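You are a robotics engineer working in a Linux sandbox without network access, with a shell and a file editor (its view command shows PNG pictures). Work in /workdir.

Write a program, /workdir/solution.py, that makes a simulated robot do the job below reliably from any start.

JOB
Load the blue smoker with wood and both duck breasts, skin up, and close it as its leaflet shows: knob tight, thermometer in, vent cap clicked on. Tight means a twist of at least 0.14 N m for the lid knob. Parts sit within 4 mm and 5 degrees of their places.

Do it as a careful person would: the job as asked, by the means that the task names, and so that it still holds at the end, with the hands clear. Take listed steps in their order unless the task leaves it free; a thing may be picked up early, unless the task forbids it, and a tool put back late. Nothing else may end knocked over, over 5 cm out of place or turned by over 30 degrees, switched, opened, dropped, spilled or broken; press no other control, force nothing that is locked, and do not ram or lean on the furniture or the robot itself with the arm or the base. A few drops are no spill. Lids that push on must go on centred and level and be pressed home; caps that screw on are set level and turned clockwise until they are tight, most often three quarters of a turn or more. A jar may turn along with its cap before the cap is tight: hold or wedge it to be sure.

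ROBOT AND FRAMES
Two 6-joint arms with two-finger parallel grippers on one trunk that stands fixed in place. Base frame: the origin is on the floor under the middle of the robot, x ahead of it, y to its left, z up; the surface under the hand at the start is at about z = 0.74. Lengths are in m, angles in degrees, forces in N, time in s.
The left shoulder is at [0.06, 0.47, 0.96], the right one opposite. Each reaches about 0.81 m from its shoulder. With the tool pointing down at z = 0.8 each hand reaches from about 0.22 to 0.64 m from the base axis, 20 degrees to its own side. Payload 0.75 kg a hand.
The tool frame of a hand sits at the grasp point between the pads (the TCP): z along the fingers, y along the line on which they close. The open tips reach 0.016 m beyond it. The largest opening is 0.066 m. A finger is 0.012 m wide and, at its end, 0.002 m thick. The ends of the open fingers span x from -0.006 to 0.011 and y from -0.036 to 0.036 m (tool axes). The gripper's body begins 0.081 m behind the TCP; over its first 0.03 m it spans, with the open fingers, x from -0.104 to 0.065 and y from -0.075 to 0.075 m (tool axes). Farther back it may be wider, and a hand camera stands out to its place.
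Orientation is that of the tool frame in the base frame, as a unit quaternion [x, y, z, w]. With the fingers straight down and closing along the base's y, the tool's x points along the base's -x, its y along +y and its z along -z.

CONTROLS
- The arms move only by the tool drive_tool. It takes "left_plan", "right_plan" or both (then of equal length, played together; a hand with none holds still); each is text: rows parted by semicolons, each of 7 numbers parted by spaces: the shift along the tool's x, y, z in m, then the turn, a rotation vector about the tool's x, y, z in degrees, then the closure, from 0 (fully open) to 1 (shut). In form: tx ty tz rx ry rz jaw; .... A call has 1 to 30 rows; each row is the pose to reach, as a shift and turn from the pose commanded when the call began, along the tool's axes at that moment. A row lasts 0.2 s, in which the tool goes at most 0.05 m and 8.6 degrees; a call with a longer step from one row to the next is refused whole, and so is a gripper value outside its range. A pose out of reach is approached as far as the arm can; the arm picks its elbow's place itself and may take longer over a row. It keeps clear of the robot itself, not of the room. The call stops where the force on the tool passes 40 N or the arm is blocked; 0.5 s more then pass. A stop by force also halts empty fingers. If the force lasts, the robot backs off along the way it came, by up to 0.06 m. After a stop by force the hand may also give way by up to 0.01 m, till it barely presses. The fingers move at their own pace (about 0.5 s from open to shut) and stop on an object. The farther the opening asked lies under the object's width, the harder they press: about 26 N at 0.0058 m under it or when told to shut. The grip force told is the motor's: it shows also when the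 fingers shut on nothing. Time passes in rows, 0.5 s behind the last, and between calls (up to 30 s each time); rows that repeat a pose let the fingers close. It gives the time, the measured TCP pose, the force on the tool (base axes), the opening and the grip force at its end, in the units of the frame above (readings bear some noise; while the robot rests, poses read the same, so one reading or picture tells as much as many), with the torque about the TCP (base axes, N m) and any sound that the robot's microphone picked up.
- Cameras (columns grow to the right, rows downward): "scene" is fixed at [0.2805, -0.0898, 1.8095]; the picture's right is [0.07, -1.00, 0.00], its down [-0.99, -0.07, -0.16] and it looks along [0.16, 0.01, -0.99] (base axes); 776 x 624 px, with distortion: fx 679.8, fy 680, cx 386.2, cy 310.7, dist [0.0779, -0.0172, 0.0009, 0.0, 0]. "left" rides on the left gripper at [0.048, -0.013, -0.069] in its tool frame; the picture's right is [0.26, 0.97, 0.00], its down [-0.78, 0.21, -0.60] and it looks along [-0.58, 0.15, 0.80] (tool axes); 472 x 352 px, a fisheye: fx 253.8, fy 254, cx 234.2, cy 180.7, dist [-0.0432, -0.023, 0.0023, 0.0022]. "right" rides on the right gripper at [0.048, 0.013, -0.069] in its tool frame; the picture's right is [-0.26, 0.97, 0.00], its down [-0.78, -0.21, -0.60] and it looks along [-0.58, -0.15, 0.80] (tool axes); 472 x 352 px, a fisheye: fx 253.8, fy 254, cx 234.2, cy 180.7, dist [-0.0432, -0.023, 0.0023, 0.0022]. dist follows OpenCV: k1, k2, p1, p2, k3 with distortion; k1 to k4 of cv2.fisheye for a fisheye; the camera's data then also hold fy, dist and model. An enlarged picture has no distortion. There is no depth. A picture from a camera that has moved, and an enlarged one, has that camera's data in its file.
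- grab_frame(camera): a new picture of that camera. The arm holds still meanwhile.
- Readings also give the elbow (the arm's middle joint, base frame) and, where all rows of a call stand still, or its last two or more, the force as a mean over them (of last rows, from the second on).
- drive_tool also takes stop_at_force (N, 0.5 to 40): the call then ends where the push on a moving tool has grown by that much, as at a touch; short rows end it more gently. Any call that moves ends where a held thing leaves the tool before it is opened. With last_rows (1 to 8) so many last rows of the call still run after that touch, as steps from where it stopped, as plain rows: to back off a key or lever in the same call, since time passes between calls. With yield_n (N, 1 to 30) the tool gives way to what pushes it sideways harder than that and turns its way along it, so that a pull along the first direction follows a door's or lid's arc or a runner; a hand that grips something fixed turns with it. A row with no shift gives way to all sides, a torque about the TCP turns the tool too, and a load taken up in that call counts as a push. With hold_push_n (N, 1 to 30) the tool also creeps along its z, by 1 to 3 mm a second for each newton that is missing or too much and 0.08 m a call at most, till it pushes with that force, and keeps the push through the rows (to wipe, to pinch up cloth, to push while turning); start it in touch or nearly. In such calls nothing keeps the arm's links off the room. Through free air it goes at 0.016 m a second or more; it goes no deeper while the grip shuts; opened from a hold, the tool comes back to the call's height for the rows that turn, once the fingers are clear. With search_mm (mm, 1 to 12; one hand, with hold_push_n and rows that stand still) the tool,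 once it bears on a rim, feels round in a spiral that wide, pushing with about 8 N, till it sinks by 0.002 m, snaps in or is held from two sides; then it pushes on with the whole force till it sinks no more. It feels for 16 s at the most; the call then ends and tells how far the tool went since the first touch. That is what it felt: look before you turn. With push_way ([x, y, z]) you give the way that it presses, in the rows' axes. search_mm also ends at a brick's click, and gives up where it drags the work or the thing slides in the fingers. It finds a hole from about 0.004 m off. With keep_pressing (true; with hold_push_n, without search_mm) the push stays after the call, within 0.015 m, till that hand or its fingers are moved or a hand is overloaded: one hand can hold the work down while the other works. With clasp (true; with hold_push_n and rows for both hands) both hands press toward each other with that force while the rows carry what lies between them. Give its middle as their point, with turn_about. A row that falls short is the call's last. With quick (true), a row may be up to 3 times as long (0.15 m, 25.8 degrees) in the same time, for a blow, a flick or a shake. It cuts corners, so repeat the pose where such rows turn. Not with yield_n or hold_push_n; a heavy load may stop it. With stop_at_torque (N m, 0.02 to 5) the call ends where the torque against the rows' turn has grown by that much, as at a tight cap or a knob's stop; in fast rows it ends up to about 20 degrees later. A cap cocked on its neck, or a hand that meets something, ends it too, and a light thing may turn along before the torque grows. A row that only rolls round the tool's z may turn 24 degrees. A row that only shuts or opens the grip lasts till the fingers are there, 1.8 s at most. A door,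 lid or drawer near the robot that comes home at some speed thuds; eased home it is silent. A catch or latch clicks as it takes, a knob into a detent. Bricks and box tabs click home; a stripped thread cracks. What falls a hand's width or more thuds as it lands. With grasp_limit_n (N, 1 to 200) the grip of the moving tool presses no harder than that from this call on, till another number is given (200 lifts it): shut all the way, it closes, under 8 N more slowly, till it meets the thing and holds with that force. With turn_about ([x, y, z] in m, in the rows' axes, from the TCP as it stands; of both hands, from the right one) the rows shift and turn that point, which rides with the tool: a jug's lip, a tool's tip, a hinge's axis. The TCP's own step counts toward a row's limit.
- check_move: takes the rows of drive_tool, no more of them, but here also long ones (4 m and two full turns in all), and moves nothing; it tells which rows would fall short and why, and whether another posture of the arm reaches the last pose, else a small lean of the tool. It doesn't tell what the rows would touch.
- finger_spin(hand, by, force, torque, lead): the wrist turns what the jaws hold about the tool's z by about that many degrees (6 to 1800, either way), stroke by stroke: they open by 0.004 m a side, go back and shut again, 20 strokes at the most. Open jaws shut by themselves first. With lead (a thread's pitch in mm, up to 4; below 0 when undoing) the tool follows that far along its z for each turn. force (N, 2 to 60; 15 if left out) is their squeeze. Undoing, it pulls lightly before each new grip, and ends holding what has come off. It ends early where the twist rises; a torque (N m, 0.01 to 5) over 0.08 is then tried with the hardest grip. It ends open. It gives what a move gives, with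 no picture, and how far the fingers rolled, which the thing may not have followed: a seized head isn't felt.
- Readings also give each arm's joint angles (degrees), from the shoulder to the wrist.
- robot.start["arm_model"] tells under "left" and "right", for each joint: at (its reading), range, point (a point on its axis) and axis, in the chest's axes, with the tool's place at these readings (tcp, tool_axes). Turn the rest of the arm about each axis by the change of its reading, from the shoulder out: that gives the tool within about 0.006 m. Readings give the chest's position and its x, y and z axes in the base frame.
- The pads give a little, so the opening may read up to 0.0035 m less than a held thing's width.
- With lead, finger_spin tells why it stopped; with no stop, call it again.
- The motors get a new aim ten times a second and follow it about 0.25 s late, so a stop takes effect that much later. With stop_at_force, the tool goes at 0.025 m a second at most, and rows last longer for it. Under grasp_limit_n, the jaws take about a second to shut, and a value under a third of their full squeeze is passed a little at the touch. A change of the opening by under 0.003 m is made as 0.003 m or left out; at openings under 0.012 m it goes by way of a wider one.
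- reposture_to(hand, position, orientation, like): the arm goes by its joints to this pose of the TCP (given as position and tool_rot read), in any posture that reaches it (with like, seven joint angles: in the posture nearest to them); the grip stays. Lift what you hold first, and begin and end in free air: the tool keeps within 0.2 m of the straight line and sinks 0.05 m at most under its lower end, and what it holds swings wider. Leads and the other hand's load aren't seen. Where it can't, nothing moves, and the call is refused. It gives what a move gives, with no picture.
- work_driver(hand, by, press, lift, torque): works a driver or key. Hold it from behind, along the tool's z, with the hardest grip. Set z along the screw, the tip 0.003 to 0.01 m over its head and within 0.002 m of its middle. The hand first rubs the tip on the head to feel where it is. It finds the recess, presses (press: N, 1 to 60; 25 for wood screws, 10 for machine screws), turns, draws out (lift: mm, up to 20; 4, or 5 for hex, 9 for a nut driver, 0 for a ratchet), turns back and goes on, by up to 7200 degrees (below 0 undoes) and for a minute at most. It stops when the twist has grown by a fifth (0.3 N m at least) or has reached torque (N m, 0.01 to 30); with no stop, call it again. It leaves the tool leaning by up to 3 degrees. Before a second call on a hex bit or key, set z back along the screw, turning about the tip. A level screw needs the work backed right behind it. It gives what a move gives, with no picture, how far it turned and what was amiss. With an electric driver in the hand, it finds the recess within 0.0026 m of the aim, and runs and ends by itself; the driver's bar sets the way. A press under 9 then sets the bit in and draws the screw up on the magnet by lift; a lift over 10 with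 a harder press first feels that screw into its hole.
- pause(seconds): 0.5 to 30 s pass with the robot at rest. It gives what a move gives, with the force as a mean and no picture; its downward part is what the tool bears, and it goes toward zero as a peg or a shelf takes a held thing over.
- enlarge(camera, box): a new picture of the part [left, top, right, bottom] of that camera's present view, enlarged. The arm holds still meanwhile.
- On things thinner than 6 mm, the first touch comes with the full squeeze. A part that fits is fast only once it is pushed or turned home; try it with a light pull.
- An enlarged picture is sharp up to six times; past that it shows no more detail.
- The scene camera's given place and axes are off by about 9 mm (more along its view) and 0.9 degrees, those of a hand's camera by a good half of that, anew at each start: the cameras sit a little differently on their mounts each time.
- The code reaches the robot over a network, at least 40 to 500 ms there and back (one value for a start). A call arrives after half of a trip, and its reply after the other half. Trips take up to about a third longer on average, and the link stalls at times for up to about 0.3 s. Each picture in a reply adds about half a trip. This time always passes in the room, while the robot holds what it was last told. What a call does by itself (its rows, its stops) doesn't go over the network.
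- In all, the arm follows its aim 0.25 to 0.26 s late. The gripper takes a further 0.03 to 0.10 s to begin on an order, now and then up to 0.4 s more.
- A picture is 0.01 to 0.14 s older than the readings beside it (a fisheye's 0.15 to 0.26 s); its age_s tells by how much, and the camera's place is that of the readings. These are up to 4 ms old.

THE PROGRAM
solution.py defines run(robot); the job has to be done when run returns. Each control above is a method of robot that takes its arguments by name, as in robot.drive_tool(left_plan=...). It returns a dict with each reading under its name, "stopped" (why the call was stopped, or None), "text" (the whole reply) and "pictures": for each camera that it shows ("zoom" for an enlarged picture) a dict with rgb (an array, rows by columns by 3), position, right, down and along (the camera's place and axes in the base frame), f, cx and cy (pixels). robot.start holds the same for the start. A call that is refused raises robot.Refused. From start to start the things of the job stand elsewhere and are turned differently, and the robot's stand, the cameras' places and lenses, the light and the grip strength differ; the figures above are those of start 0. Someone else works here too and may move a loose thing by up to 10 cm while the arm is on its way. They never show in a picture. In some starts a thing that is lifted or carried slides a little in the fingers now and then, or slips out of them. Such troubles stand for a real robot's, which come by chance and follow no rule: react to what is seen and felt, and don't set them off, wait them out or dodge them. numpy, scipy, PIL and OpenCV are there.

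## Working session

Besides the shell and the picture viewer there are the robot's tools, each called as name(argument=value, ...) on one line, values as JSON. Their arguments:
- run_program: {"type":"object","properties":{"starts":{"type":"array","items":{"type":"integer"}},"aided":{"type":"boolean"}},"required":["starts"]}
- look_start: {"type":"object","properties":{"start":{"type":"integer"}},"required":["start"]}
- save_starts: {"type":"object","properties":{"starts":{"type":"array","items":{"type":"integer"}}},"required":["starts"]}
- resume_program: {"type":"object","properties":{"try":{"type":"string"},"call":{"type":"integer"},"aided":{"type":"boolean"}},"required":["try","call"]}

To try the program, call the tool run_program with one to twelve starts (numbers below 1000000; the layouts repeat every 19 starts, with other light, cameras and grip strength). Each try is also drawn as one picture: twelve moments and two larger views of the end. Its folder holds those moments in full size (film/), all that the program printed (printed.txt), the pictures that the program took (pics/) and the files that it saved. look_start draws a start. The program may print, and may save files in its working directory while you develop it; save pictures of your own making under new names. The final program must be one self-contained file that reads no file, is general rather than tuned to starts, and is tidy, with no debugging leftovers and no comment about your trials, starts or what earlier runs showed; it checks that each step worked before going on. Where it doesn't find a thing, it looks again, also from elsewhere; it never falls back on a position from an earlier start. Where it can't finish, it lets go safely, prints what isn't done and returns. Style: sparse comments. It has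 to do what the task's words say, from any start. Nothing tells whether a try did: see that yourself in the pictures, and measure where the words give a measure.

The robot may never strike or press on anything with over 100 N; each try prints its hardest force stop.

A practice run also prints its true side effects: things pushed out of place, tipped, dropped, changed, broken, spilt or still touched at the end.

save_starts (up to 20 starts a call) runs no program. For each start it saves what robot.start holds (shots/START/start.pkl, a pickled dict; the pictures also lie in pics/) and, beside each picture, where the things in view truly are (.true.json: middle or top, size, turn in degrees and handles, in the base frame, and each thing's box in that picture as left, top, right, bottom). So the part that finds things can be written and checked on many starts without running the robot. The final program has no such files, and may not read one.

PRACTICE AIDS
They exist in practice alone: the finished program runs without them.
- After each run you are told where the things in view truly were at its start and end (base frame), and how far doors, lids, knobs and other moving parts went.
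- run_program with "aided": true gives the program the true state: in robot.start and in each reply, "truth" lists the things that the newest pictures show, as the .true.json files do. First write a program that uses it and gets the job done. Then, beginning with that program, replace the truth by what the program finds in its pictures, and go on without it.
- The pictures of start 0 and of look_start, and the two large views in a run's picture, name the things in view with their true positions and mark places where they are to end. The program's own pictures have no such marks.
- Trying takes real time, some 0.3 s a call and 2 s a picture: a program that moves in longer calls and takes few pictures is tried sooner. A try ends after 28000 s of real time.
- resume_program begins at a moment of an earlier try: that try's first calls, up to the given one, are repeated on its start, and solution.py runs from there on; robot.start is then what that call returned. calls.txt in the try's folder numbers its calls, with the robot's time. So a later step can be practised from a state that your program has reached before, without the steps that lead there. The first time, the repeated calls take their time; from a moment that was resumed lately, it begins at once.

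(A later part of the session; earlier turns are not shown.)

```bash
cd /workdir; cat src/f_world.py src/g_survey.py
```

```text
# ---------------------------------------------------------------- the things and how they are seen

MISTAKES = {"block": [flat(0, 0, 90, 0)], "grid": [flat(0, -12, 0, 0), flat(0, 12, 0, 0)]}


class Thing:
    """A thing whose pose is kept relative to what bears it: the table, another thing or an arm."""

    def __init__(self, belief, name):
        self.belief, self.name, self.sort = belief, name, name.split()[0]
        self.kind, self.parent, self.found = KINDS[self.sort], None, False
        self.slot, self.origin, self.last, self.tries = None, None, None, 0
        belief.put(name, flat(400, 0, 0), [100] * 6)

    @property
    def blocks(self):
        return [self.name] + (self.parent.blocks if self.parent else [])

    def place(self):
        return self.parent.place() @ self.belief[self.name] if self.parent else self.belief[self.name]

    def known(self):
        return self.found and (not isinstance(self.parent, Thing) or self.parent.known())

    def rides(self, other):
        return self is other or self.parent is other or (isinstance(self.parent, Thing) and self.parent.rides(other))

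    def lose(self):
        self.last, self.found = self.place(), False

    def attach(self, parent, relative, sd):
        self.parent, self.found = parent, True
        self.belief.put(self.name, relative, sd)

    def rest(self, parent, z, shift, spin):
        """Takes the thing to stand level at a height in its new parent's frame."""
        T = inv(parent.place()) @ self.place() if parent else self.place()
        self.attach(parent, flat(*T[:2, 3], yaw_of(T), z), [shift, shift, 0.3, 0.2, 0.2, spin])


class World:
    def __init__(self, robot):
        self.robot, self.belief = robot, Belief()
        self.things = {name: Thing(self.belief, name) for name in (
            "lid", "pan", "stand", "thermometer", "cap", "guard", "grid", "board", "duck 1", "duck 2", "knob",
            "block 1", "block 2", "block 3")}
        self.belief.put("scene", np.eye(4), [8, 8, 12, 0.7, 0.7, 0.7])
        self.arms = [Arm(robot, self.belief, name) for name in ("left", "right")]
        self.overview = Shot(robot.start["pictures"]["scene"])
        self.scene_mount = self.overview.T

    def known(self):
        return [thing for thing in self.things.values() if thing.known()]

    def scene_camera(self):
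        error = self.belief["scene"]
        return pose(self.scene_mount[:3, 3] + error[:3, 3], error[:3, :3] @ self.scene_mount[:3, :3])

    def fit(self, shot, camera, blocks, subject, edges_at, size, slack=1.0, wanted=0.4):
        """Fits a subject's edges to a picture and takes the result in if enough of them match."""
        shot.T = start = camera()
        T, H = self.belief.slope(lambda: start @ inv(camera()) @ subject.place(), blocks + subject.blocks)
        ray = np.r_[T[:3, 3] - start[:3, 3], 0, 0, 0] * 0.3 / size
        spread = H @ self.belief.cov @ H.T + slack ** 2 * (np.diag([0.25] * 3 + [20 / size] * 3) ** 2 + np.outer(ray, ray))
        rounds = 4 if np.trace(spread[:3, :3]) > 30 or np.trace(spread[3:, 3:]) > 12 else 2
        step, information, share, count = fit_edges(shot, edges_at, T, spread, rounds)
        good = share > wanted and count > 20
        trace("  fit", subject.name, "ok" if good else "BAD", round(share, 2), count, step, "sd", np.sqrt(np.diag(spread))) if count or subject.name == self.focus else 0  # DEV
        if good:
            self.belief.absorb(H, spread, step, information)
            shot.T = camera()
        return share if good or (wanted > 1 and count > 12) else 0

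    def around(self, thing):
        return [(other.kind, other.place()) for other in self.known()
                if other is not thing and norm((other.place() - thing.place())[:3, 3]) < 330]

    def fit_thing(self, shot, camera, blocks, thing, wanted=0.4):
        eye, others = camera()[:3, 3], self.around(thing)
        return self.fit(shot, camera, blocks, thing, lambda T: visible_edges(thing.kind, T, eye, others),
                        thing.kind.size[:2].max(), 3 if thing.sort == "duck" else 1, wanted)

    def locate(self, shot, camera, blocks, thing, wanted=0.4, doubts=(0, 4)):
        """Fits a thing as well as can be, trying with more doubt and from the poses it is easily mistaken for."""
        belief, loose = self.belief, isinstance(thing.parent, Arm)
        before = best = belief.save()
        most = 0
        scale = np.array([1, 0.08, 1, 0.12, 1.5, 0.12] if loose else [1, 1, 0, 0, 0, 1])
        for doubt in doubts:
            for mistake in [np.eye(4)] + MISTAKES.get(thing.sort, []) * (thing.parent is None):
                belief.restore(before)
                belief.value[thing.name] = belief[thing.name] @ mistake
                belief.blur(thing.name, doubt * scale)
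                if doubt and not loose and len(blocks) > 1:
                    belief.blur(blocks[3], np.multiply(DRIFT, 2))
                share = self.fit_thing(shot, camera, blocks, thing, wanted)
                if share > (max(most + 0.15, 0.6) if doubt and loose else most + (0.08 if doubt and most else 0.02)):
                    most, best = share, belief.save()
            if most > (0.5 if loose else 0.72):
                break
        belief.restore(best)
        shot.T = camera()
        return most

    def align(self, shot, camera, blocks, things):
        """Fits several things as one, which finds a camera's pose from far off."""
        anchor, eye, parts = things[0], camera()[:3, 3], []
        for thing in things:
            into = inv(anchor.place()) @ thing.place()
            rows = visible_edges(thing.kind, thing.place(), eye, self.around(thing))
            parts.append(np.c_[apply(into, rows[:, :3]), rows[:, 3:6] @ into[:3, :3].T, rows[:, 6:9] @ into[:3, :3].T,
                               rows[:, 9:]][::2])
        return self.fit(shot, camera, blocks, anchor, lambda T: np.vstack(parts), 300, 6, 0.3)

    def in_view(self, shot, thing):
        """The share of a thing's edges that a picture can show."""
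        T, eye = thing.place(), shot.T[:3, 3]
        points = apply(T, visible_edges(thing.kind, T, eye, self.around(thing))[:, :3])
        seen = sample(shot.free, np.r_[shot.project(points), [[0, 0]]][None], cv2.INTER_NEAREST).sum()
        return seen / max(1, len(visible_edges(thing.kind, T, eye, [])))

    def look(self, arm, *things):
        """Looks with a hand's camera at what it holds, at these things and at landmarks; returns the shares matched."""
        shot = Shot(self.robot.grab_frame(camera=arm.name)["pictures"][arm.name])
        blocks, shares = arm.blocks + [arm.mount], {}
        trace("look", arm.name, "#%d" % mark(shot), "at", arm.place()[:3, 3], "q", arm.q); self.focus = things[0].name if things else None  # DEV
        if not arm.held and arm.width > OPEN - 3:
            self.fit(shot, arm.camera, blocks, arm, lambda T: finger_edges(arm.width), 200, 0.5, 0.6)
        shot.T = arm.camera()
        for finger in finger_solids(arm.width):
            shot.hide(arm.place(), finger, 1.2)
        if arm.held:
            shares[arm.held] = self.locate(shot, arm.camera, blocks, arm.held, 0.3)
            for solid in arm.held.kind.solids:
                shot.hide(arm.held.place(), solid, 2)
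        marks = [thing for thing in self.known() if not thing.rides(arm) and self.in_view(shot, thing) > 0.3]
        marks.sort(key=lambda thing: norm(thing.place()[:3, 3] - shot.T[:3, 3]) / thing.kind.size[:2].max() ** 0.5)
        _, H = self.belief.slope(arm.camera, blocks)
        if marks and np.trace((H @ self.belief.cov @ H.T)[3:, 3:]) > 3:
            self.align(shot, arm.camera, blocks, marks)
        for thing in [thing for thing in marks if thing not in things and thing.sort != "duck"][:3]:
            self.fit_thing(shot, arm.camera, blocks, thing, 0.55)
        for thing in things:
            shares[thing] = self.locate(shot, arm.camera, blocks, thing)
        keep(shot)  # DEV
        self.shot = shot
        return shares

    def hide_arms(self, shot):
        for arm in self.arms:
            _, points, _ = chain(arm.side, arm.q)
            for solid in hand_body(round(arm.width)).solids:
                shot.hide(arm.place(), solid, 10)
            for a, b in ((points[1], points[2]), (points[2], points[3])):
                shot.hide(np.eye(4), Solid(np.vstack([end + slab(40, 40, -40, 40).corners for end in (a, b)])), 10)

    def zoom(self, points, margin):
        """An enlarged scene picture around some points."""
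        self.overview.T = self.scene_camera()
        pixels = self.overview.project(points)
        low, high = pixels.min(0) - margin * 0.65, pixels.max(0) + margin * 0.65
        grow = np.maximum(0, 110 - (high - low)) / 2
        low, high = np.clip([low - grow, high + grow], 0, self.overview.size)
        if (high - low).min() < 20:
            return None
        shot = Shot(self.robot.enlarge(camera="scene", box=[int(v) for v in (*low, *high)])["pictures"]["zoom"])
        shot.T = self.scene_camera()
        self.hide_arms(shot)
        trace("zoom", "#%d" % mark(shot)); self.focus = None  # DEV
        return shot

    def look_from_above(self, *things):
        shot = self.zoom(np.vstack([apply(thing.place(), thing.kind.wire) for thing in things]), 25)
        shares = {thing: self.fit_thing(shot, self.scene_camera, ["scene"], thing, 0.5) if shot else 0 for thing in things}
        keep(shot)  # DEV
        return shares

    def layout(self, *without):
        """The bodies around, with their poses, but for some things and what they bear."""
        return [(PLATFORM, np.eye(4))] + [(thing.kind, thing.place()) for thing in self.known()
                                          if not any(thing.rides(other) for other in without)]


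def clearance(body, T, layout, far=30):
    return min([far] + [body.gap(T, other, U, far) for other, U in layout])


# ---------------------------------------------------------------- finding the things

# Mean and spread of a colour, as tones less those of the table, and what any other colour counts.
COLOURS = {"wood": ((0, 0, 0), (0.4, 0.12, 0.045), 0.05), "blue": ((-0.17, 0.65, 0.05), (0.4, 0.25, 0.12), 0.02),
           "steel": ((0.2, 0.25, 0.01), (0.3, 0.1, 0.06), 0.05), "black": ((-0.25, 0.25, 0), (0.25, 0.12, 0.06), 0.05),
           "rubber": ((-0.95, 0.28, 0), (0.3, 0.15, 0.08), 0.05), "red": ((0, -0.35, -0.35), (0.3, 0.22, 0.15), 0.05),
           "skin": ((0.19, 0.06, 0.03), (0.3, 0.11, 0.05), 0.1), "cherry": ((0.17, 0, 0.01), (0.11, 0.1, 0.05), 0.35),
           "pale": ((0.18, 0.05, 0.04), (0.4, 0.3, 0.055), 0.05)}


def patch(x, y, z, a, b):
    return np.array([[x + i * a, y + k * b, z] for i in (-1, 0, 1) for k in (-1, 0, 1)])


AROUND = "wood", np.array([34 * rz(a)[:, 0] for a in range(0, 360, 30)])
PATCHES = {
    "pan": [("blue", patch(0, 0, 60, 52, 87))],
    "lid": [("blue", patch(0, 0, 40, 55, 45)), ("rubber", patch(0, GROMMET, 46, 2, 2))],
    "guard": [("steel", patch(0, 0, 27, 42, 78))], "grid": [("wood", patch(0, 0, 2, 45, 78))],
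    "block": [("pale", patch(0, 0, 17, 6, 5)), ("cherry", patch(0, 0, 17, 8, 7)), AROUND],
    "duck": [("skin", patch(0, 0, 24, 30, 8))],
    "knob": [("black", patch(0, 0, 28, 8, 8)), AROUND], "cap": [("red", patch(0, 0, 17, 4, 4))],
    "thermometer": [("steel", patch(0, 0, 53, 7, 7))], "stand": [("wood", patch(6, 0, 40, 1, 16))],
    "board": [("steel", np.vstack([patch(0, 0, 8, 6, 24), patch(0, 0, 8, 134, 27)]))],
}
ROUND = "knob", "cap", "thermometer"
SYMMETRY = {"lid": 360, "stand": 360} | dict.fromkeys(ROUND, 1)
ON_STAND = {"thermometer": flat(-18, 0, 0, 6), "cap": flat(22, 0, 0, 40)}
ORIGIN, CELLS, PITCH = np.array([50, -720]), (400, 680), 2


class TopView:
    """A picture redrawn from above on a level plane."""

    def __init__(self, shot, z):
        self.eye, self.z = shot.T[:3, 3], z
        x, y = np.indices(CELLS) * PITCH + ORIGIN[:, None, None]
        pixels = shot.project(np.dstack([x, y, np.full(CELLS, z)]))
        self.free = sample(shot.free, pixels, cv2.INTER_NEAREST) > 0
        self.tones = sample(shot.tones, pixels)
        table = self.free & (abs(x - 375) < 145) & (abs(y + 100) < 330) & (self.tones[..., 1] < -0.12)
        self.tones -= np.median(self.tones[table], 0) if table.any() else 0

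    def likeness(self, colour):
        mean, spread, least = COLOURS[colour]
        tones = self.tones - mean
        if colour == "cherry":
            tones[..., 0] -= cv2.resize(median_filter(self.tones[::4, ::4, 0], 9), CELLS[::-1])
        return (least + (1 - least) * np.exp(-0.5 * ((tones / spread) ** 2).sum(2)) * self.free).astype("f4")

    def edge_maps(self):
        """The strength of edges for eight directions of their normal."""
        gx, gy = np.gradient(self.tones, axis=(0, 1))
        sizes = [norm(gx * np.cos(a) + gy * np.sin(a), axis=2) for a in np.arange(8) * np.pi / 8]
        sizes = [np.maximum(0, sizes[k] - 0.7 * sizes[(k + 4) % 8]) for k in range(8)]
        return [np.where(self.free, cv2.GaussianBlur(cv2.dilate(size / (size + 0.03), np.ones((2, 2))), (0, 0), 0.8),
                         0.2).astype("f4") for size in sizes]

    def cells(self, points):
        points = self.eye + (points - self.eye) * (self.z - self.eye[2]) / (points[:, 2:] - self.eye[2])
        return (points[:, :2] - ORIGIN) / PITCH


def search(shot, sort, z, patches):
    """The poses at which a picture looks most like a thing standing at height z, with their scores."""
    kind, found = KINDS[sort], []
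    view = TopView(shot, z + 0.6 * kind.size[2])
    edges, colours = view.edge_maps(), [view.likeness(colour) for colour, _ in patches]
    half = int(np.clip((view.eye[2] - z) / 16, 20, 60))
    yaws = np.arange(0, SYMMETRY.get(sort, 180), np.clip(800 // kind.size[:2].max(), 4, 10))

    def mean_at(maps, cells, weights):
        total = np.zeros((2 * half, 2 * half), "f4")
        for image, (i, k), weight in zip(maps, np.rint(cells).astype(int) - half, weights):
            if 0 <= i <= CELLS[0] - 2 * half and 0 <= k <= CELLS[1] - 2 * half:
                total += weight * image[i:i + 2 * half, k:k + 2 * half]
        return total / (np.sum(weights) + 1e-9)

    for x, y in itertools.product(np.arange(190, 700, 2 * half * PITCH), np.arange(-560, 500, 2 * half * PITCH)):
        middle = np.array([x, y]) + half * PITCH
        for yaw in yaws:
            T = flat(*middle, yaw, z)
            score = np.ones(1)
            for image, (_, points) in zip(colours, patches):
                score = score * mean_at([image] * len(points), view.cells(apply(T, points)), [1] * len(points))
            if score.max() < 0.15:
                continue
            rows = visible_edges(kind, T, view.eye, [])
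            points = apply(T, rows[:, :3])
            cells = view.cells(points)
            tangent = view.cells(points + rows[:, 3:6] @ T[:3, :3].T) - cells
            bins = (np.rint(np.arctan2(tangent[:, 1], tangent[:, 0]) * 8 / np.pi).astype(int) + 4) % 8
            score = np.sqrt(score) * mean_at([edges[k] for k in bins], cells, rows[:, 12])
            for _ in range(4):
                i, k = np.unravel_index(score.argmax(), score.shape)
                found.append((score[i, k], flat(x + i * PITCH, y + k * PITCH, yaw, z)))
                score[max(0, i - 8):i + 9, max(0, k - 8):k + 9] = 0
    best = []
    for score, T in sorted(found, key=lambda item: -item[0])[:600]:
        if T[0, 3] < 720 and all(norm((T - U)[:2, 3]) > 0.6 * kind.size[:2].min() for _, U in best):
            best.append((score, T))
    return best[:6]


class Survey(World):
    """Keeps track of what stands where on the table."""

    def __init__(self, robot):
        super().__init__(robot)
        self.left_end, self.bare = -np.inf, None
        for name, T in ON_STAND.items():
            self.things[name].attach(self.things["stand"], T, [1, 1, 0.3, 0.5, 0.5, 2])

    def rise(self, arm, z=905):
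        for _ in range(4):
            try:
                if arm.place()[2, 3] < z - 8:
                    arm.go(at_height(arm.place(), z), 20)
            except Stopped:
                if arm.held:
                    raise

    def park_arms(self):
        for arm in self.arms:
            if not arm.parked:
                self.rise(arm)
                arm.jump(pose([50, arm.side * 200, 1030], rz(-arm.side * 90) @ DOWN))
                arm.parked = True

    def suppose(self, thing, T, camera, blocks):
        """Puts a thing where a camera seems to show it, level and as unsure as that camera's pose."""
        board, relative, z = self.things["board"], inv(camera()) @ T, T[2, 3]
        if thing.sort == "duck" and z < TABLE + 10 and board.known():
            z = TABLE + board.kind.size[2] * (board.kind.gap_to(apply(inv(board.place()), [T[:3, 3]]), 9) < 9)

        def seen():
            eye, there = camera()[:3, 3], camera() @ relative
            x, y, _ = eye + (there[:3, 3] - eye) * (z - eye[2]) / (there[2, 3] - eye[2])
            return flat(x, y, yaw_of(there), z)

        shift = 3 + thing.kind.size.max() / 40
        thing.parent, thing.found = None, True
        self.belief.derive(thing.name, seen, blocks, [shift, shift, 0.3, 0.1, 0.1, 2 + 250 / thing.kind.size.max()])

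    def patches(self, thing, bearer):
        """The colours that a thing shows, given what bears it and what it bears."""
        riders = [other for other in self.things.values() if other.parent is thing and other.found]
        if bearer or (riders and thing.sort != "stand"):
            return [] if thing.sort in ("pan", "grid") else PATCHES[thing.sort][:1]
        return PATCHES[thing.sort] + [(colour, apply(self.belief[other.name], points))
                                      for other in riders for colour, points in PATCHES[other.sort]]

    def candidates(self, thing, shot, bearer, z):
        """The likely poses of a thing at a height on the table or on its bearer, the likeliest first."""
        free, last = shot.free.copy(), thing.last
        for other in self.known():
            beneath = bearer and other.sort != thing.sort and (other.rides(bearer) or bearer.rides(other))
            if not beneath and (thing.sort, other.sort) != ("duck", "board"):
                for solid in other.kind.solids:
                    shot.hide(other.place(), solid, 0)
        places, shot.free = search(shot, thing.sort, z, self.patches(thing, bearer)), free
        trace("FIND", thing.name, bearer and bearer.name, [(round(float(s), 2), T[:2, 3]) for s, T in places[:4]])  # DEV
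        if last is not None:
            places.sort(key=lambda place: -place[0] * (1 + (norm((place[1] - last)[:2, 3]) < 150)))
        usual = -90 if last is None else yaw_of(last)
        return [T if thing.sort in SYMMETRY and not thing.slot else flat(*T[:2, 3], wrap(yaw_of(T) - usual, 180) + usual, z)
                for score, T in places if score > (0.15 if thing.sort == "stand" else 0.25)
                and (not bearer or (abs((inv(bearer.place()) @ T)[:2, 3]) < bearer.kind.size[:2] / 2).all())][:4]

    def find_in(self, thing, shot, camera, blocks):
        """Searches a picture for a thing and checks the likely places, on enlarged pictures if it is the scene's."""
        levels = [(None, TABLE + (thing.slot[3] if thing.slot else 8 * (thing.sort == "duck")))]
        for sort, name, _, z in SLOTS:
            bearer = self.things[name]
            if sort == thing.sort and thing.last is not None and not thing.slot and bearer.known() and len(levels) < 2:
                levels.insert(int(norm((bearer.place() - thing.last)[:2, 3]) > 110), (bearer, bearer.place()[2, 3] + z))
        for bearer, z in levels:
            shot.T = camera()
            for T in self.candidates(thing, shot, bearer, z):
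                close = shot if shot.fisheye else self.zoom(apply(T, thing.kind.wire), 30)
                self.suppose(thing, T, camera, blocks)
                wanted = 0.6 if thing.sort == "block" and not bearer else 0.45
                thing.found = close is not None and self.locate(close, camera, blocks, thing, wanted, doubts=(0,)) > 0
                keep(close)  # DEV
                if thing.found:
                    if bearer:
                        thing.rest(bearer, z - bearer.place()[2, 3], 1.5, 1.5)
                    return True
        return False

    def scan(self, thing):
        """Searches for a thing with the hands' cameras, beginning near where it last was."""
        last = (400, 0) if thing.last is None else thing.last[:2, 3]
        views = [np.array([x, y]) for x in (300, 470) for y in (-400, -200, 0, 200, 380)]
        for x, y in sorted(views, key=lambda view: norm(view + [60, 0] - last)):
            arm = self.arms[0 if y > 0 else 1]
            T = pose([x, y, 980], ry(8) @ DOWN)
            if arm.joints_for(T) is not None:
                if not arm.parked and not self.arms[arm.side > 0].parked:
                    self.park_arms()
                arm.jump(T)
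                arm.open()
                self.look(arm)
                found = self.find_in(thing, self.shot, arm.camera, arm.blocks + [arm.mount])
                self.park_arms()
                if found:
                    return True
        return False

    def survey(self):
        """Checks the things on the table against a new scene picture and finds those that have gone."""
        self.park_arms()
        shot = self.overview = Shot(self.robot.grab_frame(camera="scene")["pictures"]["scene"])
        shot.T = self.scene_camera()
        self.hide_arms(shot)
        trace("SURVEY #%d" % mark(shot)); self.focus = None  # DEV
        standing = [thing for thing in self.things.values() if not thing.parent]
        riding = [thing for thing in self.things.values() if thing.parent and not thing.slot and thing.sort != "pan"]
        for things in (standing, riding):
            for thing in things:
                if (thing.found and self.in_view(shot, thing) > 0.5
                        and self.fit_thing(shot, self.scene_camera, ["scene"], thing, 2) < 0.55
                        and not self.look_from_above(thing)[thing]):
                    thing.lose()
            for thing in [thing for thing in things
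                          if not thing.found and not self.find_in(thing, shot, self.scene_camera, ["scene"])]:
                if not self.scan(thing):
                    raise Trouble(f"the {thing.sort} is nowhere to be seen")
        shot.T = self.scene_camera()
        keep(shot)  # DEV
        self.map_table(shot)

    def map_table(self, shot):
        """Notes the table's area that is in view and well away from things that are no part of the job."""
        view = TopView(shot, TABLE)
        for thing in self.known():
            shot.hide(thing.place(), Solid(thing.kind.wire), 12)
        unlike = (view.likeness("wood") < 0.15) & ((view.tones[..., 0] > 0.05) | (view.tones[..., 2] < -0.1))
        foreign = cv2.medianBlur((unlike & TopView(shot, TABLE).free).astype("u1"), 5)
        foreign[:(240 - ORIGIN[0]) // PITCH] = 0
        self.bare = view.free & (cv2.distanceTransform(1 - foreign, cv2.DIST_L2, 3) * PITCH > 50)
        self.left_end = max(self.left_end, *(apply(thing.place(), thing.kind.wire)[:, 1].max() for thing in self.known()))

    def is_bare(self, points):
        i, k = np.clip((points[:, :2] - ORIGIN) // PITCH, 0, np.subtract(CELLS, 1)).astype(int).T
        return self.bare[i, k].all() and points[:, 1].max() < self.left_end - 35
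```

```bash
cd /workdir; cat src/h_plan.py src/i_hands.py
```

```text
# ---------------------------------------------------------------- grasps and places

class Hold:
    """The tool's pose on a thing, with the fingertips' lowest corner at a point."""

    def __init__(self, point, yaw, lean, tilt, width, room):
        R = rz(yaw) @ rx(tilt) @ ry(-lean) @ DOWN
        self.point = np.add(point, 4.8 * abs(np.sin(np.radians(lean))) * EZ)
        self.T = pose(self.point - R @ TIP, R)
        self.width, self.opening, self.release = width, min(OPEN, width + 2 * room), min(OPEN, width + 7)
        self.least = max(1.2, min(width - 4, 0.8 * width))
        self.cost = (lean / 20) ** 2 + (tilt / 4) ** 2 + (room < 7)
        self.note = yaw, lean, tilt, room  # DEV


def holds(point, widths, lean, tilts=(0,), rooms=(8, 4.5)):
    """Holds for each direction of the closing line in widths, leaning by up to lean."""
    return [Hold(point, yaw, a, tilt, width, room) for yaw, width in widths.items()
            for a in range(-(lean // 10) * 5, lean + 1, 5) for tilt in tilts for room in rooms]


def all_round(width):
    return {yaw: width for yaw in range(0, 360, 15)}


SIDEWAYS = (0, -3, 3, -6, 6)
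HOLDS = {
    "block": holds((0, 0, 3.5), {-3: 26.5, 87: 30.3, 177: 26.5, 267: 30.3}, 30),
    "duck": holds((0, 0, 4), {0: 50, 180: 50}, 40, SIDEWAYS),
    "guard": holds((0, 0, 28.5), {90: 12, 270: 12}, 45, SIDEWAYS, (10,)),
    "grid": holds((0, 0, 10), {0: 3, 180: 3}, 45, SIDEWAYS, (10,)),
    "lid": holds((0, 0, 42), all_round(6), 35, rooms=(10,)),
    "knob": holds((0, 0, 13), all_round(36), 0),
    "cap": holds((0, 0, 5), all_round(24), 0),
    "thermometer": holds((0, 0, 41), all_round(36), 0),
    "stand": holds((0, 0, 18), {0: 44, 180: 44}, 30),
}
for _hold in HOLDS["knob"]:
    _hold.T[:2, 3] = 0
CAP_TOP = holds((0, 0, 17), all_round(0), 0, rooms=(17,))
LONG_WALLS = [hold for x in (-66.5, 66.5) for hold in holds((x, 0, 49.5), {90: 3, 270: 3}, 45, SIDEWAYS, (8,))]
SHORT_WALLS = {z: [hold for y in (-101.5, 101.5) for hold in holds((0, y, z), {0: 3, 180: 3}, 30, SIDEWAYS, (7,))]
               for z in (42, 52)}
BAR_ENDS = [hold for y in (-43, 43) for hold in holds((0, y, 28.5), {90: 12, 270: 12}, 45, SIDEWAYS, (10,))]


def strain(arm, T):
    """What a tool pose costs for being near the end of the arm's reach."""
    q = ik(arm.side, T)
    if q is None or q[2] < 41 or q[4] < 14 or q[4] > 115 or abs(q[5]) > 162:
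        return np.inf
    return (max(0, 65 - q[2]) / 12) ** 2 + (max(0, abs(q[5]) - 140) / 15) ** 2 + (max(0, 30 - q[4]) / 10) ** 2


def crowding(T, width, kind, place, layout):
    """What a tool pose costs for being near the thing it takes and those around."""
    hand = hand_body(round(width))
    gap = clearance(hand, T, layout, 8)
    return np.inf if gap < 2 or hand.gap(T, kind, place, 2) < 1 else (8 - gap) ** 2 / 10


def plan_move(arms, sort, start, goals, before, after, limit=40.0):
    """The cheapest (cost, arm, hold, goal) that takes a thing from start to one of the goals, or None."""
    kind, options, best, picks = KINDS[sort], [], None, {}
    for arm, hold in itertools.product(arms, HOLDS[sort]):
        cost = hold.cost + (strain(arm, start @ hold.T) if start is not None else 0)
        if cost < limit:
            options += [(cost + strain(arm, goal @ hold.T), arm, hold, goal) for goal in goals]
    for cost, arm, hold, goal in sorted(options, key=lambda option: option[0]):
        if cost >= limit:
            break
        if start is not None:
            if hold not in picks:
                picks[hold] = crowding(start @ hold.T, hold.opening, kind, start, before)
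            cost += picks[hold]
        if cost < limit:
            cost += crowding(goal @ hold.T, hold.release, kind, goal, after)
        if cost < limit - 0.2 and (start is None or arm.path(raised(start @ hold.T, 70), raised(goal @ hold.T, 70), 60)):
            best, limit = (cost, arm, hold, goal), cost - 0.3
    return best


def plan_touch(arms, thing, choices, layout):
    """The best (arm, hold) for working on a thing where it is."""
    def cost(option):
        arm, hold = option
        T = thing.place() @ hold.T
        return hold.cost + strain(arm, T) + (8 - clearance(hand_body(round(hold.opening)), T, layout, 8)) ** 2 / 10

    best = min(itertools.product(arms, choices), key=cost)
    if cost(best) == np.inf:
        raise Trouble(f"no hand reaches the {thing.sort}")
    return best


def plan_drag(arms, thing, choices, goal, layout):
    """The (arm, hold, pose) that slides a thing farthest toward a goal with the least strain, or None."""
    start, options, best, limit = thing.place(), [], None, np.inf
    way = between(start, goal)
    for arm, hold in itertools.product(arms, choices):
        worst = 0
        for share in np.linspace(0, 1, 13):
            worst = max(worst, strain(arm, nudge(start, share * way) @ hold.T))
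            if worst == np.inf:
                break
            pushing = (start[:3, :3] @ hold.point)[:2] @ way[:2] < 0
            if share * norm(way[:2]) > 15 or share == 1:
                options.append((hold.cost / 2 + worst + 3 * worst ** 2 + 2 * pushing + 25 * (1 - share), arm, hold, nudge(start, share * way)))
    for cost, arm, hold, end in sorted(options, key=lambda option: option[0]):
        for T in (start, end):
            if cost < limit:
                cost += crowding(T @ hold.T, hold.opening, thing.kind, T, layout)
        if cost < limit:
            best, limit = (arm, hold, end), cost
    return best


# ---------------------------------------------------------------- handling

MASSES = {"pan": 1.2, "guard": 0.2, "grid": 0.1, "stand": 0.1}
GRIPS = {"duck": 5, "cap": 3}  # N; anything else takes the full grip
DEPTHS = {"grid": 15.5, "lid": 7, "knob": 8, "cap": 10.5, "thermometer": 34}  # from the first touch to the seat


class Hands(Survey):
    """Taking, carrying, sliding and setting down."""

    def confirm(self, arm, thing):
        self.belief.blur(thing.name, [0.4, 0.4, 0, 0, 0, 0.4])
        if not self.look(arm, thing)[thing]:
            raise Trouble(f"the {thing.sort} is not where it was")

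    def approach(self, arm, thing, hold):
        """Brings the open hand over a thing; returns what gives the tool pose at a height above the hold."""
        def aim(height=0.0):
            return raised(thing.place() @ hold.T, height)

        trace("GRASP", thing.name, arm.name, hold.note, thing.place()[:3, 3])  # DEV
        planned, arm.hold = thing.place(), hold
        arm.jump(at_height(aim(), max(915, aim(90)[2, 3])))
        arm.open()
        self.look(arm)
        arm.jaw = 1 - hold.opening / OPEN
        for height in (55, 22):
            arm.go(aim(height))
            self.confirm(arm, thing)
            if norm(between(planned, thing.place())[:3 if thing.sort in ROUND else 6]) > 20:
                raise Trouble(f"the {thing.sort} stands otherwise than planned")
        return aim

    def enclose(self, arm, thing, hold):
        aim = self.approach(arm, thing, hold)
        arm.go(aim(7), 8)
        arm.settle(aim(7), 1.0)
        arm.creep(aim())
        arm.settle(aim())
        self.look(arm, thing); audit(self, thing, None); trace("  grasp miss", between(aim(), arm.place()))  # DEV

    def grip(self, arm, thing):
        most = arm.hold.width + (7 if thing.sort == "pan" else 3)
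        arm.shut(GRIPS.get(thing.sort, 200))
        if arm.width > most and thing.sort in GRIPS:  # a light grip stalls if the fingertips rub on something
            arm.creep(raised(arm.place(), 2.5))
            arm.shut(GRIPS[thing.sort])
        if not arm.hold.least < arm.width < most:
            raise Trouble(f"the fingers closed to {arm.width:.0f} mm on the {thing.sort}")

    def grasp(self, arm, thing, hold):
        self.enclose(arm, thing, hold)
        self.grip(arm, thing)
        thing.origin = thing.parent, self.belief[thing.name]
        relative = inv(arm.place()) @ thing.place()
        relative[1, 3] -= apply(relative, hold.point)[1]
        thing.attach(arm, relative, [1.2, 0.6, 1.2, 1.5, 2, 1.5])
        arm.held = thing

    def let_go(self, arm, parent, z, shift=2.0, spin=2.0):
        thing = arm.held
        thing.rest(parent, z, shift, spin)
        arm.held = None
        arm.relax()
        arm.open(arm.hold.release)
        arm.go(raised(arm.place(), 50), 12)
        self.look(arm, thing)
        audit(self, thing, thing.parent)  # DEV

    def check_load(self, arm, *things):
        """Looks at how the held thing sits, and at some other things."""
        thing = arm.held
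        if arm.width < arm.hold.least:
            raise Trouble(f"the {thing.sort} slipped out")
        self.belief.blur(thing.name, [0.25, 0.1, 0.25, 0.3, 0.5, 0.2])
        shares = self.look(arm, *things)
        if things and thing.kind.size.max() > 100:
            audit(self, thing, things[0])  # DEV
            shares[thing] += self.look_from_above(thing)[thing]
        for other, share in shares.items():
            if not share and (other is thing or self.in_view(self.shot, other) > 0.3):
                raise Trouble(f"the {other.sort} is not seen from the hand")

    def carry(self, arm, goal):
        """Takes the held thing to a tool pose, as low as what stands on the way allows."""
        thing, start = arm.held, arm.place()
        layout, hand = self.layout(thing), hand_body(round(arm.width))
        for z in max(start[2, 3], goal[2, 3]) + np.arange(0, 150, 12):
            path = arm.path(at_height(start, z), at_height(goal, z))
            tools = [arm.place(q) for q in path or []]
            if path and all(clearance(thing.kind, T @ self.belief[thing.name], layout, 14) >= 14
                            and clearance(hand, T, layout, 14) >= 14 for T in tools):
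                if z > start[2, 3] + 2:
                    arm.go(at_height(start, z), 15)
                arm.go(at_height(goal, z), 20)
                if z > goal[2, 3] + 2:
                    arm.go(goal, 12)
                return
        raise Trouble(f"there is no way for the {thing.sort}")

    def hover(self, arm, parent, relative, height):
        """Brings the held thing over its place; returns what gives the tool pose at a height above that."""
        thing = arm.held

        def aim(above=0.0):
            goal = parent.place() @ relative if parent else relative
            return raised(goal @ inv(self.belief[thing.name]), above)

        arm.go(raised(arm.place(), 22), 8)
        self.check_load(arm)
        self.carry(arm, aim(height))
        if parent:
            self.belief.blur(parent.blocks[-1], [0.7, 0.7, 0, 0, 0, 0.3])
        for _ in range(3):
            self.check_load(arm, *[parent] * bool(parent))
            audit(self, thing, parent)  # DEV
            miss = between(arm.place(), aim(height))
            if norm(miss[:2]) < 2.5 and norm(miss[3:]) < 1.5:
                break
            arm.go(aim(height), 8)
        return aim

    def line_up(self, arm, aim, parent, height):
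        """Brings the held thing closely over its place."""
        foot = self.belief[arm.held.name][:3, 3]
        arm.go(aim(height), 10)
        for _ in range(3):
            arm.settle(aim(height), point=foot)
            self.check_load(arm, parent)
            audit(self, arm.held, parent)  # DEV
            if norm(between(arm.place() @ pose(foot), aim(height) @ pose(foot))[[0, 1, 5]]) < 0.9:
                break

    def lower(self, arm, aim, height, stir=0.0):
        """Sets the held thing down from a height above its place, feeling for it; tells how high it came to rest."""
        foot = self.belief[arm.held.name][:3, 3]
        if stir:
            arm.creep(aim(height - 3), foot, learn=False)
            height -= 11
            miss = arm.creep(aim(height), foot, stir, learn=False)
            trace("  stirred to", round(height, 1), "miss", miss)  # DEV
            if miss[2] < -4:
                return height - miss[2]
        for height in np.linspace(height, -2.5, int(height / 6) + 3)[1:]:
            miss = arm.creep(aim(height), foot, learn=False)
            trace("  lowered to", round(height, 1), "miss", miss)  # DEV
            if miss[2] < -3:
                break
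        return height - miss[2]

    def seat(self, arm, aim, parent):
        """Lowers the held thing into its seat, feeling for the way in."""
        sort = arm.held.sort
        depth, peg = DEPTHS.get(sort, 0), sort in ("knob", "thermometer")
        gap = depth + 4.5 + peg if depth else 7
        for stir in (2, 3.5, 4.5):
            self.line_up(arm, aim, parent, gap)
            rest = self.lower(arm, aim, gap, stir * (depth > 0 and not peg))
            trace("REST", sort, rest)  # DEV
            if peg and rest > 3:
                arm.press(6, **{"search_mm": 4} if rest > depth - 5 - depth / 10 else {})
                rest = (arm.place() - aim())[2, 3]
                trace("REST after search", rest)  # DEV
            self.check_load(arm, parent); audit(self, arm.held, parent)  # DEV
            if rest < 3 + depth / 12:
                return None if depth else arm.settle(aim(rest), point=self.belief[arm.held.name][:3, 3])
        raise Trouble(f"the {sort} does not go into its seat")

    def put(self, arm, parent, goal):
        """Carries the held thing to a pose on the table or on another thing and lets it go there."""
        if parent:
            top = max(parent.kind.size[2] + 15 - goal[2, 3], 20)
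            self.seat(arm, self.hover(arm, parent, goal, top), parent)
        else:
            aim = self.hover(arm, None, goal, 22)
            arm.go(aim(7), 10)
            self.lower(arm, aim, 7)
        self.let_go(arm, parent, goal[2, 3])

    def set_aside(self, thing, plan):
        _, arm, hold, goal = plan
        self.grasp(arm, thing, hold)
        self.put(arm, None, goal)

    def drag(self, thing, choices, goal):
        plan = plan_drag(self.arms, thing, choices, goal, self.layout(thing))
        if not plan:
            raise Trouble(f"no hand can slide the {thing.sort}")
        arm, hold, end = plan
        self.grasp(arm, thing, hold)
        aim = end @ inv(self.belief[thing.name])
        arm.load = unit(arm.place()[:3, 3] - aim[:3, 3]) * 10 * MASSES[thing.sort]
        with suppress(Trouble):
            way = between(arm.place(), aim)
            if norm(way[:2]) > 40:
                arm.go(nudge(aim, -way * 25 / norm(way[:2])), 10)
            arm.go(aim, 6)
        self.let_go(arm, None, TABLE, 5, 4)

    def free_hand(self, arm):
        """Puts back what a hand still holds, or else lowers it where it is, and opens the fingers."""
        thing = arm.held
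        if thing:
            with suppress(Trouble):
                self.grip(arm, thing)
                self.put(arm, *thing.origin)
        if arm.held:
            with suppress(Trouble):
                while arm.width > arm.hold.least and arm.creep(raised(arm.place(), -8), learn=False)[2] > -5:
                    pass
            thing.rest(None, TABLE, 5, 5)
            thing.lose()
            arm.held = None
        if arm.jaw == 1:
            arm.open(max(arm.width + 7, arm.hold.release))
```

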